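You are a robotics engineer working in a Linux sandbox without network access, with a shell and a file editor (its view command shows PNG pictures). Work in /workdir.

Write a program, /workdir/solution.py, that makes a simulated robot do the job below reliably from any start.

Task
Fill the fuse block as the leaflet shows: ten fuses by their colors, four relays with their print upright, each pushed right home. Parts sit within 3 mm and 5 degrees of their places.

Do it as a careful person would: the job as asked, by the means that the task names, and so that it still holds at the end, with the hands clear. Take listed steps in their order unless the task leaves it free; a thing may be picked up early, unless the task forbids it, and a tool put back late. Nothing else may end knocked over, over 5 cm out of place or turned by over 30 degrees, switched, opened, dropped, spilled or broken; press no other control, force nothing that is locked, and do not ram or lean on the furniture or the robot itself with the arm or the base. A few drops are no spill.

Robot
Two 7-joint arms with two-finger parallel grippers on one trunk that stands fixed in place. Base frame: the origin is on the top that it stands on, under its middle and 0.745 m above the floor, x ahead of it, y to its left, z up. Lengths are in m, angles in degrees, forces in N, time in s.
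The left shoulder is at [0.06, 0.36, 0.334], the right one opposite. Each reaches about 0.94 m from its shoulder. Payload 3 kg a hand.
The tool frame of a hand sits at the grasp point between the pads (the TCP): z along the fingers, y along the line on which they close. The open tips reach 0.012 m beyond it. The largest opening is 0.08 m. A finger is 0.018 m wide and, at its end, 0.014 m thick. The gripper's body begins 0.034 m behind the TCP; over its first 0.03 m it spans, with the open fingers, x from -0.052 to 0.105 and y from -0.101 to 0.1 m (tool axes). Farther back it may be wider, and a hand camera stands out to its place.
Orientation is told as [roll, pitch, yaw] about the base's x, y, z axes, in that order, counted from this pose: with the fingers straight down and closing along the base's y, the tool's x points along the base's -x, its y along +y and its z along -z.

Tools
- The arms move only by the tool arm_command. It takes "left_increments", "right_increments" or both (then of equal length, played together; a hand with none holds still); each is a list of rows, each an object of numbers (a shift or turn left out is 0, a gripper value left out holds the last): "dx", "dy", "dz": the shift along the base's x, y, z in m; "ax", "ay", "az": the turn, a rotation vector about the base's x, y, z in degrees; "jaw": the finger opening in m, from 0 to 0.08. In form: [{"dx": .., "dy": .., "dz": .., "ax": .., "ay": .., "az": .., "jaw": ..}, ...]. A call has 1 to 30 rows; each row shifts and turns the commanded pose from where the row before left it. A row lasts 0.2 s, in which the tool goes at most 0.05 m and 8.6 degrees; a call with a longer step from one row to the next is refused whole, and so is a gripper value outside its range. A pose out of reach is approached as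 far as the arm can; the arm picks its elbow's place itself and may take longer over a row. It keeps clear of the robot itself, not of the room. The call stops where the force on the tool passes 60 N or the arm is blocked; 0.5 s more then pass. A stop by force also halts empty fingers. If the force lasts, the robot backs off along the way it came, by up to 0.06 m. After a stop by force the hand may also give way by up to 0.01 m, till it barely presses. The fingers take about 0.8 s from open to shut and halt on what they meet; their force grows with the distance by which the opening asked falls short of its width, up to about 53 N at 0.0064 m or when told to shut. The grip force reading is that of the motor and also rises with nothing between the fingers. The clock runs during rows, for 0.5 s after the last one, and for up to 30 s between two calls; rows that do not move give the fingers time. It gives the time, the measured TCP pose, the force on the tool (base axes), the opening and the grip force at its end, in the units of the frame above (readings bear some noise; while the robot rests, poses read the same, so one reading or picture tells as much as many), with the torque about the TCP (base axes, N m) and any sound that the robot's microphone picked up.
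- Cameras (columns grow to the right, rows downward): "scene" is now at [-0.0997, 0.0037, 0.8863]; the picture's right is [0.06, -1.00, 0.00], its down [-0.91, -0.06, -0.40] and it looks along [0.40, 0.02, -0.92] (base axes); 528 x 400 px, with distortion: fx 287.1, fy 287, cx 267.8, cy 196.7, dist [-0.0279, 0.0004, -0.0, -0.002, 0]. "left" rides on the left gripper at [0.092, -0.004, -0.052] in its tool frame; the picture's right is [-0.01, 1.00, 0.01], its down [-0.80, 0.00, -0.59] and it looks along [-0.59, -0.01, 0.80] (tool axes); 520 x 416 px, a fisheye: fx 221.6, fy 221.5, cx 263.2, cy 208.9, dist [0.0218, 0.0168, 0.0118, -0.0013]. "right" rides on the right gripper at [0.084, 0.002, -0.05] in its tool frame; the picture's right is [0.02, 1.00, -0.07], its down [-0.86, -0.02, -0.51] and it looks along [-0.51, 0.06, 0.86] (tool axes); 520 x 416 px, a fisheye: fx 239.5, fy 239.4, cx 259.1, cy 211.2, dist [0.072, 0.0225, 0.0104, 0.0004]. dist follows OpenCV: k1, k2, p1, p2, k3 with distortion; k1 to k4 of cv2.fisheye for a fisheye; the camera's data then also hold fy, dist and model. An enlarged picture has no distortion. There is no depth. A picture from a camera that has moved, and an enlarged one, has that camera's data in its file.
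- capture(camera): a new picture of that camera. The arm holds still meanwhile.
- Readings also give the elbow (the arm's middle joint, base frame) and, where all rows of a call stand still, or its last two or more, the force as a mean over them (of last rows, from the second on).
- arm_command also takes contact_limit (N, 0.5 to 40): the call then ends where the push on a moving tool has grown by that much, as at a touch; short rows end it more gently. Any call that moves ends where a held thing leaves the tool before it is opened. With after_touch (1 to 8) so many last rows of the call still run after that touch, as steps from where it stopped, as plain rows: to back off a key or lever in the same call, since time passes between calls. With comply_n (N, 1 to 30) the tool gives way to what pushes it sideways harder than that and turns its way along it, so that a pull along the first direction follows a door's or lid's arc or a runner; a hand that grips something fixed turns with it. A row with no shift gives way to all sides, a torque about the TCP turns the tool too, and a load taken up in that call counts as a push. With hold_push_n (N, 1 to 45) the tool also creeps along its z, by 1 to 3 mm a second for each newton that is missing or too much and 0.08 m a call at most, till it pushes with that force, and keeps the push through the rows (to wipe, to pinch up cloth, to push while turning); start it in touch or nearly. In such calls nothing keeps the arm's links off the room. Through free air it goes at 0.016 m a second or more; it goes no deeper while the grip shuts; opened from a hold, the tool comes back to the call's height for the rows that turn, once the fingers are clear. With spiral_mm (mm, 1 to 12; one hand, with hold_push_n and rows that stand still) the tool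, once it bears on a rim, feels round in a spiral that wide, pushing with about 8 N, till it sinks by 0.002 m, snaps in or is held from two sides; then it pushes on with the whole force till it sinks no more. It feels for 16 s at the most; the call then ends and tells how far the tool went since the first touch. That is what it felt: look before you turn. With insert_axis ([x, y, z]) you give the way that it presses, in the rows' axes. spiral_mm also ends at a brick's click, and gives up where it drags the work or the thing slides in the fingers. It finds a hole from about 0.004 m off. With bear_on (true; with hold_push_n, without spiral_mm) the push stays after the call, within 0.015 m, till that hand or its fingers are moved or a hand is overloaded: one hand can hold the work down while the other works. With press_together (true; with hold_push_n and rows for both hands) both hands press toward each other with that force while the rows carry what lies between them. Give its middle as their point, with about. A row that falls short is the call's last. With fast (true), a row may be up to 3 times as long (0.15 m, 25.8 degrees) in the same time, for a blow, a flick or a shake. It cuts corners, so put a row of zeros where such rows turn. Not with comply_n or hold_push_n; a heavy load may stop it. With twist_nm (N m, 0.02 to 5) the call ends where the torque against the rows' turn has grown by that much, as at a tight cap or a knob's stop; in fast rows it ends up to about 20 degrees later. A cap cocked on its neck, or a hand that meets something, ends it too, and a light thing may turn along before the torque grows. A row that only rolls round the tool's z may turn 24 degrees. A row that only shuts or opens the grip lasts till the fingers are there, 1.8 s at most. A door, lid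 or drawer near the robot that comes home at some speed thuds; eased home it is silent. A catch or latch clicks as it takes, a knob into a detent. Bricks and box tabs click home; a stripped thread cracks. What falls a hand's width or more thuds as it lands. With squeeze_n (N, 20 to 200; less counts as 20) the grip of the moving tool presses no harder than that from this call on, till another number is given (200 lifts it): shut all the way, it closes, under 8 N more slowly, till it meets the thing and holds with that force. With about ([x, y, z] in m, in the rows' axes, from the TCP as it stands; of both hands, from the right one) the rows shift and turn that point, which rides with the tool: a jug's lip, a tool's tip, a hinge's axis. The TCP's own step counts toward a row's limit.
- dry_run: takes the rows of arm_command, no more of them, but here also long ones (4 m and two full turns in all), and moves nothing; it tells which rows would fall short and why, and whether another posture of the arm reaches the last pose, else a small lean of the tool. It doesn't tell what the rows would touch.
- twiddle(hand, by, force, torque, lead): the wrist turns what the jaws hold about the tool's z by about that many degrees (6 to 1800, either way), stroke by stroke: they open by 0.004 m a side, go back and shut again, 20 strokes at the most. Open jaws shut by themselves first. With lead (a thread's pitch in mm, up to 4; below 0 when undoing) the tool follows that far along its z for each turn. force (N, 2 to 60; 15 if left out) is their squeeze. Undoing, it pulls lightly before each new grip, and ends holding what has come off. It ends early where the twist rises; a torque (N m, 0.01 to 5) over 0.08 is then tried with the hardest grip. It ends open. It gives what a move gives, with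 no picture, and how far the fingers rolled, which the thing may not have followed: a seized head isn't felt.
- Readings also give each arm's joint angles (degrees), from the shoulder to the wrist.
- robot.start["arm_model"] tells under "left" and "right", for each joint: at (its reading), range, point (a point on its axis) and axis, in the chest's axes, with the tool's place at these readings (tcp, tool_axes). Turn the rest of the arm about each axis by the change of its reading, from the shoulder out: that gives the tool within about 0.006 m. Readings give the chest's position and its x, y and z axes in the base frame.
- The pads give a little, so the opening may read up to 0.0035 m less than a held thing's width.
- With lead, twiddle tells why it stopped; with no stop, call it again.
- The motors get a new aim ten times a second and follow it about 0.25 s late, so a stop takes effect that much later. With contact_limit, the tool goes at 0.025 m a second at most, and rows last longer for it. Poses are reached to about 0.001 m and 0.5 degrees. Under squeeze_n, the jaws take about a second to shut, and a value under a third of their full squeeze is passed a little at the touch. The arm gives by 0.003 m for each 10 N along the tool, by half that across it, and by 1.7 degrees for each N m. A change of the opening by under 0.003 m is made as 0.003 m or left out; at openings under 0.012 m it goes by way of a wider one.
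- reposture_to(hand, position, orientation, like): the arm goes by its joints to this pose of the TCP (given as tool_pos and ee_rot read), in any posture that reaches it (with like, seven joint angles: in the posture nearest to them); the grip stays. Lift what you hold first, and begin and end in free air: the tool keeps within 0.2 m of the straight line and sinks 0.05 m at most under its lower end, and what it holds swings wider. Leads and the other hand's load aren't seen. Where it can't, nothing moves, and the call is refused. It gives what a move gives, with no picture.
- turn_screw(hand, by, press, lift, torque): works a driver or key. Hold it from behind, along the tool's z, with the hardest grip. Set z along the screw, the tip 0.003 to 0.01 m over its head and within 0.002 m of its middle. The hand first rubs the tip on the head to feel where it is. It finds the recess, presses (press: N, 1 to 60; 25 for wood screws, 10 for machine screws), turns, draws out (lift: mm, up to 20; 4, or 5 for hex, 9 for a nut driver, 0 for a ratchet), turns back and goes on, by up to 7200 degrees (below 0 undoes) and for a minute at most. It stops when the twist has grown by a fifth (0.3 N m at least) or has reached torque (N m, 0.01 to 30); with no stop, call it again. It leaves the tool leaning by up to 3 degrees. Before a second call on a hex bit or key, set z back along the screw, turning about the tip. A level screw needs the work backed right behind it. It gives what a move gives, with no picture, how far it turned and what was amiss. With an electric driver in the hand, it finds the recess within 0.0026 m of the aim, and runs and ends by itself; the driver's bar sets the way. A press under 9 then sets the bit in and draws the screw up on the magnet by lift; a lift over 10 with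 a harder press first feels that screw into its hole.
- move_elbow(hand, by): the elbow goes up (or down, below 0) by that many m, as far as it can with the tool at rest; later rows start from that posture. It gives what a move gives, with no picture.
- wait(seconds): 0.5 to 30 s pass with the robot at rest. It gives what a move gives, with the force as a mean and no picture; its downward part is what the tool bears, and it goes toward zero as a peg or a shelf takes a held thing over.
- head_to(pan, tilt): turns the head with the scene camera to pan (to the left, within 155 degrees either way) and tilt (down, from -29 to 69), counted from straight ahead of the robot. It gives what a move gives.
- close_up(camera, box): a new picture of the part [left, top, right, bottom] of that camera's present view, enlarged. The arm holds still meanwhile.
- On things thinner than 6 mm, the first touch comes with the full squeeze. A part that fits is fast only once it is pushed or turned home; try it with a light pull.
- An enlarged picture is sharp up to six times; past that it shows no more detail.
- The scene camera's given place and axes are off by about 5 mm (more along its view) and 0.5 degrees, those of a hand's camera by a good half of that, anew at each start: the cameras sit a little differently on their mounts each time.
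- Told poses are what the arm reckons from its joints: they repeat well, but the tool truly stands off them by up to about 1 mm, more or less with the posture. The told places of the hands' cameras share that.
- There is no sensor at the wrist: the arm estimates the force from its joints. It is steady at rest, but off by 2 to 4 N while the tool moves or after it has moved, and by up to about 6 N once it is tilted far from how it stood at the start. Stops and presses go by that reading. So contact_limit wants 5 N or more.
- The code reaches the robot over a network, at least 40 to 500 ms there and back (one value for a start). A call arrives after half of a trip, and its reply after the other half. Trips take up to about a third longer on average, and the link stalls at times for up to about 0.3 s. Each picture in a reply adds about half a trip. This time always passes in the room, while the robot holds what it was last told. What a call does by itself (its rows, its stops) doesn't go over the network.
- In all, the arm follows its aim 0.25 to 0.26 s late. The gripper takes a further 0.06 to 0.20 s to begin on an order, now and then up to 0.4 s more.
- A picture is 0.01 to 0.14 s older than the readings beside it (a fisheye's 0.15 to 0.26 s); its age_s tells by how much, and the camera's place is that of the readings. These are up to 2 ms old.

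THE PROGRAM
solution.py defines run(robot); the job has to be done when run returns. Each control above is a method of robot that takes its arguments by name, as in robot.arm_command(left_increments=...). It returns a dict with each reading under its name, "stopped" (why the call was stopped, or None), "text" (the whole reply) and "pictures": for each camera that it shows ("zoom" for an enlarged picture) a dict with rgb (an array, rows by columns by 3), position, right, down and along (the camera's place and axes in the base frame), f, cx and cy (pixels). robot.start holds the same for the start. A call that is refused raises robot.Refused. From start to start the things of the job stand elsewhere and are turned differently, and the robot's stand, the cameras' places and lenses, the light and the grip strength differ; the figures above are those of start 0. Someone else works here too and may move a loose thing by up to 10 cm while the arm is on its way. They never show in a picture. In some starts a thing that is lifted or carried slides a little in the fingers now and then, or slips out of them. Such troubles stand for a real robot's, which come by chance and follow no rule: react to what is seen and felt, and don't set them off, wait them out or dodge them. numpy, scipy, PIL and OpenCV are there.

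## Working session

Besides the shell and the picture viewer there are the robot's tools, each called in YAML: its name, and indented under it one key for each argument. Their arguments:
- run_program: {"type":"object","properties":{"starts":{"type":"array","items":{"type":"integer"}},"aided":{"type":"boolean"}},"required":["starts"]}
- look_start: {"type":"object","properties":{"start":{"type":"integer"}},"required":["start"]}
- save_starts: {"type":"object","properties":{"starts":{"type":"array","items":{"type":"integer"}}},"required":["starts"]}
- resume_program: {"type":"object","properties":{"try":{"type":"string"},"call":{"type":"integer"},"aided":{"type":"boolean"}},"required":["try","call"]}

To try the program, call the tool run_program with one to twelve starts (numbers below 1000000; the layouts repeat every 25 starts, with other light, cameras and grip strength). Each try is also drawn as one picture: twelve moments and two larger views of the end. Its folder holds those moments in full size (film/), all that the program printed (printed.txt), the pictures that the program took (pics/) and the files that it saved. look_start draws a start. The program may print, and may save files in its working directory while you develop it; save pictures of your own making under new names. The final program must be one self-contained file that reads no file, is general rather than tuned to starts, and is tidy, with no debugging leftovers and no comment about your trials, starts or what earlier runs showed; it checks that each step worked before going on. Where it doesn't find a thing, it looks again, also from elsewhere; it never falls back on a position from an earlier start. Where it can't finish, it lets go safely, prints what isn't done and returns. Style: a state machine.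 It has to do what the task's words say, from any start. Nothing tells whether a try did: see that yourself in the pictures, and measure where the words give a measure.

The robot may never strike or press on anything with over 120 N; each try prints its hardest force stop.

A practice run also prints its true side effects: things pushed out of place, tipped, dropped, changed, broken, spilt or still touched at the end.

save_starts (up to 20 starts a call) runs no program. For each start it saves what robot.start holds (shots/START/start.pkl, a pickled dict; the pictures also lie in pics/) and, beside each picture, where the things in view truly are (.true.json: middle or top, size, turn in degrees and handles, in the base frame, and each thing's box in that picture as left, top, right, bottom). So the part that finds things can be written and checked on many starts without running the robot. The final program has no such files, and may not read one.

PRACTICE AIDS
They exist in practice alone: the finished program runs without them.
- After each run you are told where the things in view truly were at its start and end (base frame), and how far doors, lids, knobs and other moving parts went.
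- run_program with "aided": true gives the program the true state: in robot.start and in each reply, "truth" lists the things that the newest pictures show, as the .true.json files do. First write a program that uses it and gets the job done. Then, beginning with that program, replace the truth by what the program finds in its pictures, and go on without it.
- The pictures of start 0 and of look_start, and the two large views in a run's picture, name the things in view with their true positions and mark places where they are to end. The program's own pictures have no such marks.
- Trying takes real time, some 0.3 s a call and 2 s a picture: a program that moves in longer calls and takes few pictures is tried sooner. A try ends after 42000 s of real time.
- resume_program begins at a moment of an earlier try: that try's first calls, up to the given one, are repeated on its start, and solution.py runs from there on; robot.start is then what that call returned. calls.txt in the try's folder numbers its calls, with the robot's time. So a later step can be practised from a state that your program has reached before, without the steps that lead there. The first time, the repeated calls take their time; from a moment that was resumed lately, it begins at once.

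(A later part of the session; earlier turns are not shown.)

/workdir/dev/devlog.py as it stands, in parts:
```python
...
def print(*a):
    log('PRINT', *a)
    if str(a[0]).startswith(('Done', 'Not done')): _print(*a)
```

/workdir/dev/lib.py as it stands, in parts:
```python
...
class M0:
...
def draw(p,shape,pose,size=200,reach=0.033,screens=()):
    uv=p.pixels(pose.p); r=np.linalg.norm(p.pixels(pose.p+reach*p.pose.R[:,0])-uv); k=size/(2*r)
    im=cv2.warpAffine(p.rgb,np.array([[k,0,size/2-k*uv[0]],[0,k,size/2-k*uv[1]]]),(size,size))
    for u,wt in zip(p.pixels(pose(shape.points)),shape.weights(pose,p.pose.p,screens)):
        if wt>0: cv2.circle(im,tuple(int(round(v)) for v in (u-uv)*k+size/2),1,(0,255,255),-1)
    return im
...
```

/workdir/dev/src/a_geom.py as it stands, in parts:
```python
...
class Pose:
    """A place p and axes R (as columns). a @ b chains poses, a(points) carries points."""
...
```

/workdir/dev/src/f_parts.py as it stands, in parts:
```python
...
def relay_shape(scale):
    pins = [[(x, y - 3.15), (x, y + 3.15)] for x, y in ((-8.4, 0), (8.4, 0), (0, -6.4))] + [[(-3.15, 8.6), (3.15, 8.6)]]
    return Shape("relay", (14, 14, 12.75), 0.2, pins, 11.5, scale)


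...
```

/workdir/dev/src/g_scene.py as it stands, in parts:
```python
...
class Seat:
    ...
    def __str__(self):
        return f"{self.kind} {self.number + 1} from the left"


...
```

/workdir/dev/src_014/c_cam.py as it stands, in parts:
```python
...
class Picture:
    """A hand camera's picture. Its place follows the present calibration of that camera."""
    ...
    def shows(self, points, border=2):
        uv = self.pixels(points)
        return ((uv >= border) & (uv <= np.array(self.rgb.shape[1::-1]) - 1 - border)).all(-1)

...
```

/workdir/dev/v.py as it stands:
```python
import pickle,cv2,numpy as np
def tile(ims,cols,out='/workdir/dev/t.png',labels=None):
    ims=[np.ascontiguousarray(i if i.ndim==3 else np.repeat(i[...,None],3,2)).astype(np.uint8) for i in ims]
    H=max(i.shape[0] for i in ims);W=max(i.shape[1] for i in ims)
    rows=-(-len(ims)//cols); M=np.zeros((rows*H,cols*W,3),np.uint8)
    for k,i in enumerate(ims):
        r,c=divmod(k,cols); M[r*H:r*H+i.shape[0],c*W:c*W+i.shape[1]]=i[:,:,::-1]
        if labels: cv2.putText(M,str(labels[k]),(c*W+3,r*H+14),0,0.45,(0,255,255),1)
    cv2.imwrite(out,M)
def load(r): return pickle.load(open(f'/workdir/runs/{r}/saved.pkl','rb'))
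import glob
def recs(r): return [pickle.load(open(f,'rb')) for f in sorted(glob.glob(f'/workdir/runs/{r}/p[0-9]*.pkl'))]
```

View /workdir/dev/t.png

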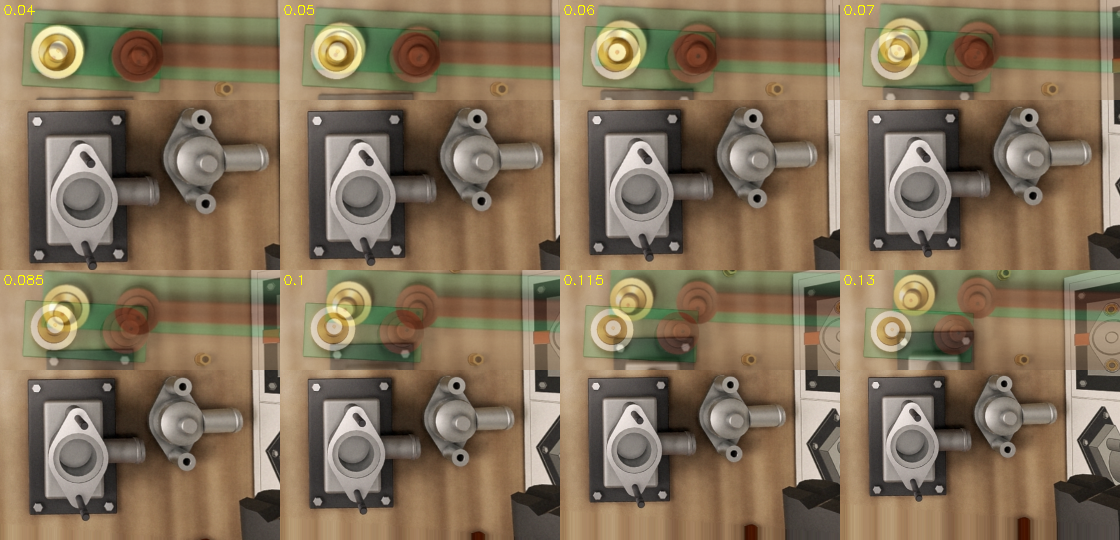

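```bash
cd /workdir/dev; cat > slips.py <<'E'
import re,pickle,sys,glob,numpy as np
r=sys.argv[1]; L=open(f'/workdir/runs/{r}/log.txt').read().split('\n')
ids=sorted(int(f.split('/p')[-1][:-4]) for f in glob.glob(f'/workdir/runs/{r}/p[0-9]*.pkl'))
def things(ns):
    o={}
    for n in ns:
        for t in pickle.load(open(f'/workdir/runs/{r}/p%04d.pkl'%n,'rb'))['truth'] or []:
            if t['name'] in('maxi fuse','cube relay'): o[tuple(np.round(t['centre'],3))]=t
    return o
for i,l in enumerate(L):
    if 'held thing left' in l and l.startswith('   #'):
        n=int(re.search(r'#(\d+)',l).group(1))
        a=things([k for k in ids if k<n][-120:]); b=things([k for k in ids if k>n][:16])
        new=[t for k,t in b.items() if min(np.linalg.norm(np.subtract(k,q)) for q in a)>0.004]
        j=next(j for j in range(i,len(L)) if L[j].startswith('PLAN'))
        tt=[float(x.split()[1]) for x in L[i:j] if re.match(r'   #\d+ \d',x)]
        print(l[:62],[(t['name'][5:],t['centre'],t.get('tilt')) for t in new],'surveys',sum(x.startswith('== SURVEY') for x in L[i:j]),'studies',sum(x.startswith('STUDY') for x in L[i:j]),'%ds'%(tt[-1]-tt[0]))
E
python slips.py 019_start2; python slips.py 019_start6; grep PLAN ../runs/019_start2/log.txt | head -40 | sed 's/from the left//' | cut -c1-110
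```

```text
   #604 1133.1 arm_c l [0.4155, -0.1895, 0.065] [0.0, 0.2, -87 [] surveys 1 studies 5 93s
   #721 1348.0 arm_c l [0.3691, -0.1267, 0.1233] [0.0, 0.1, -6 [('relay', [0.484, -0.098, 0.005], 90), ('relay', [0.366, -0.787, 0.108], 0), ('relay', [0.42, -0.177, 0.009], 0), ('relay', [0.421, -0.176, 0.109], 0), ('relay', [0.211, -0.106, 0.009], 0), ('relay', [0.211, -0.106, 0.109], 0), ('relay', [0.354, -0.291, 0.036], 90)] surveys 0 studies 0 2s
   #781 1468.7 repos r [0.3508, -0.2772, 0.1261] [0.7, 10.7, 4 [('relay', [0.354, -0.291, 0.036], 90)] surveys 4 studies 44 591s
   #1997 3384.8 arm_c l [0.5015, -0.1583, 0.1238] [0.1, 0.1, - [('relay', [0.505, -0.258, 0.012], 180)] surveys 5 studies 43 649s
   #5567 9074.4 arm_c r [0.4601, -0.1358, 0.096] [0.0, -0.1, 6 [('fuse', [0.452, -0.146, -0.004], 90), ('fuse', [0.343, -0.202, 0.115], 90), ('fuse', [0.406, -0.161, -0.004], 90), ('fuse', [0.406, -0.161, 0.115], 90), ('fuse', [0.426, -0.201, -0.004], 90), ('fuse', [0.427, -0.201, 0.115], 90), ('fuse', [0.356, -0.191, -0.004], 90)] surveys 0 studies 0 2s
   #5716 9365.6 repos l [0.4542, -0.1215, 0.1238] [-0.1, 0.2,  [('fuse', [0.411, -0.086, -0.004], 90)] surveys 0 studies 0 1s
   #7288 12163.5 arm_c r [0.2298, -0.7379, 0.1182] [0.1, -0.1, [] surveys 2 studies 22 282s
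   #7535 12529.2 arm_c r [0.2298, -0.7362, 0.1189] [-0.2, -0.1 [] surveys 1 studies 7 105s
   #7691 12779.2 arm_c l [0.4305, -0.2369, 0.0585] [0.5, -0.3, [('fuse', [0.427, -0.236, -0.004], 90)] surveys 4 studies 44 602s
   #8859 14600.6 repos l [0.2621, -0.1648, 0.1221] [-0.1, -0.4 [('fuse', [0.24, -0.171, -0.004], 90)] surveys 2 studies 17 253s
   #181 300.8 arm_c r [0.3789, 0.2413, 0.0404] [0.5, -0.1, -18 [('fuse', [0.343, 0.237, 0.008], 180)] surveys 1 studies 3 71s
PLAN relay 4  early move right 4.2 [ 0.198 -0.569  0.005] [0. 0. 0.]
PLAN fuse 4  early wipe right 27.5 [ 0.18  -0.421 -0.005] [-0.  -0.1  0. ]
PLAN fuse 4  early wipe right 10.9 [ 0.181 -0.519 -0.005] [-0.025 -0.003  0.   ]
PLAN relay 1   move left 2.8 [ 0.422 -0.177  0.003] [0. 0. 0.]
PLAN relay 1   move right 4.5 [ 0.129 -0.675  0.005] [0. 0. 0.]
PLAN relay 1   move left 2.8 [ 0.42  -0.177  0.004] [0. 0. 0.]
PLAN relay 1   move left 2.8 [ 0.419 -0.176  0.004] [0. 0. 0.]
PLAN relay 1   move left 2.8 [ 0.418 -0.177  0.004] [0. 0. 0.]
PLAN relay 1   move left 2.8 [ 0.419 -0.178  0.004] [0. 0. 0.]
PLAN relay 1   move left 2.9 [ 0.149 -0.115  0.005] [0. 0. 0.]
PLAN relay 1   move left 2.9 [ 0.208 -0.108  0.004] [0. 0. 0.]
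PLAN relay 1   move left 2.9 [ 0.21  -0.106  0.005] [0. 0. 0.]
PLAN relay 1   move left 2.9 [ 0.151 -0.115  0.005] [0. 0. 0.]
PLAN relay 1   move left 2.9 [ 0.209 -0.105  0.005] [0. 0. 0.]
PLAN relay 1   move left 2.8 [ 0.369 -0.125  0.004] [0. 0. 0.]
PLAN relay 1   move left 2.8 [ 0.415 -0.189  0.004] [0. 0. 0.]
PLAN relay 1   move right 3.1 [ 0.415 -0.189  0.005] [0. 0. 0.]
PLAN relay 1   move left 2.9 [ 0.419 -0.177  0.005] [0. 0. 0.]
PLAN relay 1   move left 2.8 [ 0.369 -0.127  0.004] [0. 0. 0.]
PLAN relay 2   move right 2.8 [ 0.366 -0.787  0.021] [0. 0. 0.]
PLAN relay 2   move left 2.8 [ 0.42  -0.177  0.013] [0. 0. 0.]
PLAN relay 2   fit right 2.0 [ 0.211 -0.106  0.014] [0. 0. 0.]
PLAN relay 3   move right 4.3 [ 0.209 -0.619  0.004] [0. 0. 0.]
PLAN relay 2   move right 3.9 [ 0.359 -0.291  0.035] [0. 0. 0.]
PLAN relay 3   fit left 1.7 [ 0.419 -0.177  0.004] [0. 0. 0.]
PLAN relay 4   fit left 0.9 [ 0.5   -0.168  0.004] [0. 0. 0.]
PLAN relay 4   move right 4.0 [ 0.482 -0.093  0.005] [0. 0. 0.]
PLAN relay 4   fit left 1.4 [ 0.409 -0.127  0.005] [0. 0. 0.]
PLAN fuse 2   move left 4.4 [ 0.293 -0.147 -0.006] [0. 0. 0.]
PLAN fuse 2   move left 4.3 [ 0.38  -0.126 -0.004] [0. 0. 0.]
PLAN fuse 2   move left 3.3 [ 0.419 -0.176 -0.005] [0. 0. 0.]
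PLAN fuse 2   move left 3.8 [ 0.119 -0.191 -0.005] [0. 0. 0.]
PLAN relay 2   move right 3.8 [ 0.36  -0.291  0.035] [0. 0. 0.]
PLAN fuse 2   move left 2.9 [ 0.489 -0.166 -0.005] [0. 0. 0.]
PLAN relay 2   move left 5.0 [ 0.359 -0.291  0.035] [0. 0. 0.]
PLAN relay 2   move left 2.9 [ 0.181 -0.157  0.004] [0. 0. 0.]
PLAN relay 2   move left 2.8 [ 0.239 -0.125  0.005] [0. 0. 0.]
PLAN relay 2   move left 2.8 [ 0.378 -0.125  0.004] [0. 0. 0.]
PLAN relay 2   move left 2.8 [ 0.319 -0.126  0.004] [0. 0. 0.]
PLAN relay 2   move left 2.8 [ 0.238 -0.128  0.004] [0. 0. 0.]
```

```bash
cd /workdir/runs; sed -n '1049,2200p' 019_start2/log.txt | grep -nE "^(== SURVEY|PLAN|(CAND|STUDY).*\[ ?0\.3[4-7][0-9]* +-0\.(2[78-9]|30))" | cut -c1-130 | head -60; echo; sed -n '2683,3700p' 019_start2/log.txt | grep -nE "^(== SURVEY|PLAN|(CAND|STUDY).*\[ ?0\.(49|5[01])[0-9]* +-0\.2[4-7])" | cut -c1-130 | head -30
```

```text
4:== SURVEY relay 2 from the left
93:== SURVEY relay 2 from the left
121:CAND relay [ 0.36  -0.291  0.034] 0.52
132:CAND fuse [ 0.373 -0.29   0.017] 0.45
138:CAND fuse [ 0.362 -0.301  0.046] 0.36
185:STUDY relay [ 0.3594 -0.2914  0.0354] [1.   0.02 0.05] score 0.59 hue -137 sat 0.56 False 3
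192:STUDY fuse [ 0.3615 -0.3003  0.0468] [-0.03  0.98  0.21] score 0.34 hue -137 sat 0.45 False 3
235:== SURVEY relay 2 from the left
272:CAND relay [ 0.358 -0.295  0.022] 0.42
278:CAND fuse [ 0.361 -0.298  0.038] 0.37
280:CAND fuse [ 0.36  -0.284  0.036] 0.36
281:CAND fuse [ 0.362 -0.279  0.049] 0.34
320:STUDY fuse [ 0.3574 -0.2818  0.0557] [-0.   -0.97  0.22] score 0.33 hue -137 sat 0.38 False 3
327:STUDY fuse [ 0.3635 -0.2802  0.0301] [-0.01  0.93 -0.38] score 0.30 hue -136 sat 0.51 False 3
341:STUDY relay [ 0.3587 -0.2914  0.0347] [ 1.   -0.01 -0.03] score 0.51 hue -134 sat 0.51 False 3
348:STUDY fuse [ 0.3613 -0.3014  0.0433] [-0.03  0.97  0.25] score 0.35 hue -136 sat 0.45 False 3
363:== SURVEY relay 2 from the left
400:CAND relay [ 0.362 -0.306  0.038] 0.41
402:CAND relay [ 0.361 -0.282  0.031] 0.40
407:CAND fuse [ 0.377 -0.289  0.033] 0.38
448:STUDY relay [ 0.363  -0.2857  0.0286] [-0.29  0.06  0.96] score 0.28 hue -137 sat 0.53 False 3
462:STUDY fuse [ 0.3788 -0.2904  0.0423] [-0.44 -0.02  0.9 ] score 0.39 hue 21 sat 0.08 False 3
469:STUDY relay [ 0.3626 -0.3017  0.0396] [-0.14 -0.14  0.98] score 0.33 hue -126 sat 0.45 False 3
513:PLAN relay 3 from the left  move right 4.3 [ 0.209 -0.619  0.004] [0. 0. 0.]
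542:== SURVEY relay 3 from the left
616:== SURVEY relay 3 from the left
646:CAND relay [ 0.36  -0.292  0.035] 0.49
657:CAND relay [ 0.364 -0.306  0.041] 0.35
708:STUDY relay [ 0.3591 -0.2916  0.0373] [1.   0.02 0.02] score 0.56 hue -134 sat 0.51 False 3
715:STUDY relay [ 0.3615 -0.3026  0.0383] [-0.13 -0.14  0.98] score 0.39 hue -143 sat 0.34 False 3
767:== SURVEY relay 3 from the left
809:CAND fuse [ 0.36  -0.285  0.04 ] 0.38
812:CAND fuse [ 0.36  -0.299  0.039] 0.34
829:== SURVEY relay 3 from the left
859:CAND relay [ 0.36  -0.291  0.035] 0.52
874:CAND fuse [ 0.362 -0.28   0.048] 0.36
924:STUDY fuse [ 0.3585 -0.2806  0.0518] [-0.04  1.    0.  ] score 0.31 hue -137 sat 0.40 False 3
938:STUDY relay [ 0.3594 -0.2914  0.0354] [1.   0.02 0.06] score 0.60 hue -137 sat 0.56 False 3
960:== SURVEY relay 3 from the left
997:CAND relay [ 0.361 -0.282  0.028] 0.40
999:CAND relay [ 0.362 -0.306  0.038] 0.40
1001:CAND fuse [ 0.376 -0.293  0.036] 0.38
1035:STUDY relay [ 0.3592 -0.2912  0.0346] [1.   0.02 0.02] score 0.62 hue -136 sat 0.51 False 3
1049:STUDY fuse [ 0.379  -0.2907  0.0403] [-0.45  0.06  0.89] score 0.36 hue 21 sat 0.09 False 3
1056:STUDY relay [ 0.3626 -0.3017  0.0389] [-0.14 -0.12  0.98] score 0.31 hue -133 sat 0.49 False 3
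1086:PLAN relay 2 from the left  move right 3.9 [ 0.359 -0.291  0.035] [0. 0. 0.]
1103:STUDY relay [ 0.3592 -0.2917  0.0353] [ 1.    0.02 -0.01] score 0.60 hue -134 sat 0.51 False 3
1104:== SURVEY relay 2 from the left

4:== SURVEY relay 4 from the left
59:== SURVEY relay 4 from the left
224:== SURVEY relay 4 from the left
287:== SURVEY relay 4 from the left
428:== SURVEY relay 4 from the left
562:PLAN relay 4 from the left  move right 4.0 [ 0.482 -0.093  0.005] [0. 0. 0.]
591:== SURVEY relay 4 from the left
654:== SURVEY relay 4 from the left
769:== SURVEY relay 4 from the left
888:== SURVEY relay 4 from the left
998:PLAN relay 4 from the left  fit left 1.4 [ 0.409 -0.127  0.005] [0. 0. 0.]
```

```bash
cd /workdir/runs; sed -n '1049,3300p' 019_start2/log.txt | grep -nE "^(== SURVEY|PLAN|(CAND|STUDY).*\[ ?0\.4[789][0-9]* +-0\.(09|10))" | cut -c1-130 | head -50; sed -n '1049,1290p' 019_start2/log.txt | grep -E "^STUDY" | cut -c1-110; grep -n "class Sheet" -A32 ../dev/src/e_block.py; cd ../dev; cat > t29.py <<'E'
from lib import *
ims=[];lab=[]
for n in range(1998,2400):
    f='/workdir/runs/019_start2/p%04d.pkl'%n
    try: r=pickle.load(open(f,'rb'))
    except: continue
    m=M0(); m.error=Pose(*r['err'][r['hand']]); p=Picture(r['pic'],m)
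    c=np.array([0.505,-0.258,0.012])
    if p.shows(c,25) and len(ims)<8:
        ims.append(draw(p,relay_shape(.945),Pose(c),260,0.09,[Box(Pose(),np.ones(3))])); lab.append(n)
tile(ims,4,labels=lab)
E
python t29.py
```

```text
4:== SURVEY relay 2 from the left
42:CAND relay [ 0.482 -0.093  0.005] 0.44
69:STUDY relay [ 0.4817 -0.0935  0.0047] [-0.36  0.93  0.  ] score 0.61 hue 148 sat 0.01 True 3
93:== SURVEY relay 2 from the left
124:CAND relay [ 0.481 -0.093  0.006] 0.50
235:== SURVEY relay 2 from the left
268:CAND relay [ 0.481 -0.093  0.005] 0.47
363:== SURVEY relay 2 from the left
399:CAND relay [ 0.482 -0.093  0.005] 0.43
513:PLAN relay 3 from the left  move right 4.3 [ 0.209 -0.619  0.004] [0. 0. 0.]
542:== SURVEY relay 3 from the left
580:CAND relay [ 0.482 -0.093  0.005] 0.45
616:== SURVEY relay 3 from the left
644:CAND relay [ 0.482 -0.093  0.006] 0.51
767:== SURVEY relay 3 from the left
801:CAND relay [ 0.482 -0.093  0.005] 0.46
829:== SURVEY relay 3 from the left
866:CAND relay [ 0.482 -0.093  0.005] 0.46
960:== SURVEY relay 3 from the left
994:CAND relay [ 0.481 -0.093  0.006] 0.47
1086:PLAN relay 2 from the left  move right 3.9 [ 0.359 -0.291  0.035] [0. 0. 0.]
1104:== SURVEY relay 2 from the left
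1140:CAND relay [ 0.482 -0.093  0.005] 0.47
1168:== SURVEY relay 2 from the left
1203:CAND relay [ 0.481 -0.093  0.005] 0.49
1333:== SURVEY relay 2 from the left
1367:CAND relay [ 0.482 -0.093  0.005] 0.47
1463:== SURVEY relay 2 from the left
1498:CAND relay [ 0.481 -0.093  0.006] 0.45
1575:PLAN relay 3 from the left  fit left 1.7 [ 0.419 -0.177  0.004] [0. 0. 0.]
1622:PLAN relay 4 from the left  fit left 0.9 [ 0.5   -0.168  0.004] [0. 0. 0.]
1638:== SURVEY relay 4 from the left
1675:CAND relay [ 0.482 -0.093  0.006] 0.46
1693:== SURVEY relay 4 from the left
1730:CAND relay [ 0.482 -0.093  0.006] 0.50
1858:== SURVEY relay 4 from the left
1892:CAND relay [ 0.482 -0.093  0.005] 0.46
1921:== SURVEY relay 4 from the left
1959:CAND relay [ 0.482 -0.093  0.005] 0.46
2062:== SURVEY relay 4 from the left
2090:CAND relay [ 0.481 -0.093  0.006] 0.47
2196:PLAN relay 4 from the left  move right 4.0 [ 0.482 -0.093  0.005] [0. 0. 0.]
2225:== SURVEY relay 4 from the left
STUDY fuse [0.3757 0.1236 0.0336] [-0.03  0.67  0.75] score 0.24 hue 15 sat 0.05 False 3
STUDY fuse [0.448  0.1087 0.022 ] [ 0.16 -0.02  0.99] score 0.18 hue 92 sat 0.01 False 3
STUDY relay [ 0.4817 -0.0935  0.0047] [-0.36  0.93  0.  ] score 0.61 hue 148 sat 0.01 True 3
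STUDY relay [ 0.5004 -0.1677  0.004 ] [ 0. -1.  0.] score 0.53 hue -155 sat 0.02 True 3
STUDY fuse [ 0.1558 -0.5231 -0.0053] [-0.44 -0.9   0.  ] score 0.67 hue 131 sat 0.43 False 3
STUDY relay [ 0.3758 -0.7868  0.0115] [-0.05  0.11  0.99] score 0.38 hue -32 sat 0.01 False 3
STUDY fuse [0.3757 0.1308 0.0329] [ 0.   -0.1   0.99] score 0.25 hue 7 sat 0.03 False 3
STUDY fuse [0.3792 0.1124 0.0109] [ 0.99  0.01 -0.14] score 0.20 hue 23 sat 0.05 False 3
STUDY fuse [0.3015 0.0771 0.0149] [-0.05 -1.    0.  ] score 0.23 hue -141 sat 0.03 False 3
STUDY fuse [ 0.119  -0.1912 -0.0048] [0.5  0.87 0.  ] score 0.73 hue 52 sat 0.52 False 3
STUDY fuse [ 0.381  -0.2921  0.0268] [-0.4   0.27  0.88] score 0.31 hue 6 sat 0.06 False 3
STUDY relay [ 0.3594 -0.2914  0.0354] [1.   0.02 0.05] score 0.59 hue -137 sat 0.56 False 3
STUDY fuse [ 0.3615 -0.3003  0.0468] [-0.03  0.98  0.21] score 0.34 hue -137 sat 0.45 False 3
STUDY fuse [ 0.3644 -0.3266  0.0185] [0. 0. 1.] score 0.75 hue 20 sat 0.51 False 3
STUDY fuse [ 0.3645 -0.3358  0.0254] [ 0.03  0.28 -0.96] score 0.46 hue -51 sat 0.09 False 3
STUDY fuse [ 0.3649 -0.3505  0.0187] [0. 0. 1.] score 0.82 hue -136 sat 0.42 False 3
STUDY fuse [ 0.2086 -0.6181  0.0158] [ 0.88  0.27 -0.39] score 0.34 hue 26 sat 0.38 False 3
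STUDY fuse [ 0.3772 -0.734   0.0044] [-0.98  0.2   0.  ] score 0.34 hue -154 sat 0.02 False 3
STUDY relay [ 0.3749 -0.7818  0.0497] [-0.07 -0.17  0.98] score 0.18 hue 33 sat 0.18 False 3
145:class Sheet:
146-    """A leaflet. Its frame: origin amid the lower edge, x to the right, y up the sheet."""
147-    pose: Pose
148-    size: np.ndarray
149-    score: float
150-
151-    @property
152-    def box(self):
153-        half = np.array([self.size[0] / 2 + 0.008, self.size[1] / 2 + 0.008, 0.06])
154-        return Box(self.pose @ Pose([0, self.size[1] / 2, 0.004 - half[2]]), half)
155-
156-    def part(self, left, top, right, bottom, step=None):
157-        """Points over a part of the sheet, given in shares of its width and height; without step, its corners."""
158-        x0, x1 = (np.array([left, right]) - 0.5) * self.size[0]
159-        y0, y1 = (1 - np.array([top, bottom])) * self.size[1]
160-        if step is None:
161-            return plane(self.pose, [x0, x1], [y0, y1]).reshape(-1, 3)
162-        return plane(self.pose, np.arange(x0, x1, step), np.arange(y0, y1, -step))
163-
164-
165-def spot_sheets(pictures, table):
166-    """The leaflets: light rectangles that stand on the table and lean back."""
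167-    step, found = 4 * MM, []
168-    xs, ys = span(0.95, step), np.arange(-4, 92) * step
169-    grays = [np.log(blur(p.rgb.min(-1), 0.7) + 20) for p in pictures]
170-    for yaw, x in grid(np.arange(-116, -63, 2), np.arange(0.2, 0.9, 0.006)):
171-        frame = Pose([x, 0, table], turn(UP, yaw) @ turn(EX, SHEET_LEAN))
172-        foot = plane(frame, xs, [0])[0]
173-        cols = np.flatnonzero(abs(foot[:, 0] - 0.53) < 0.15)
174-        cols = cols[(cols > 64) & (cols < len(xs) - 65)]
175-        if not len(cols):
176-            continue
177-        first = cols[0] - 64
```

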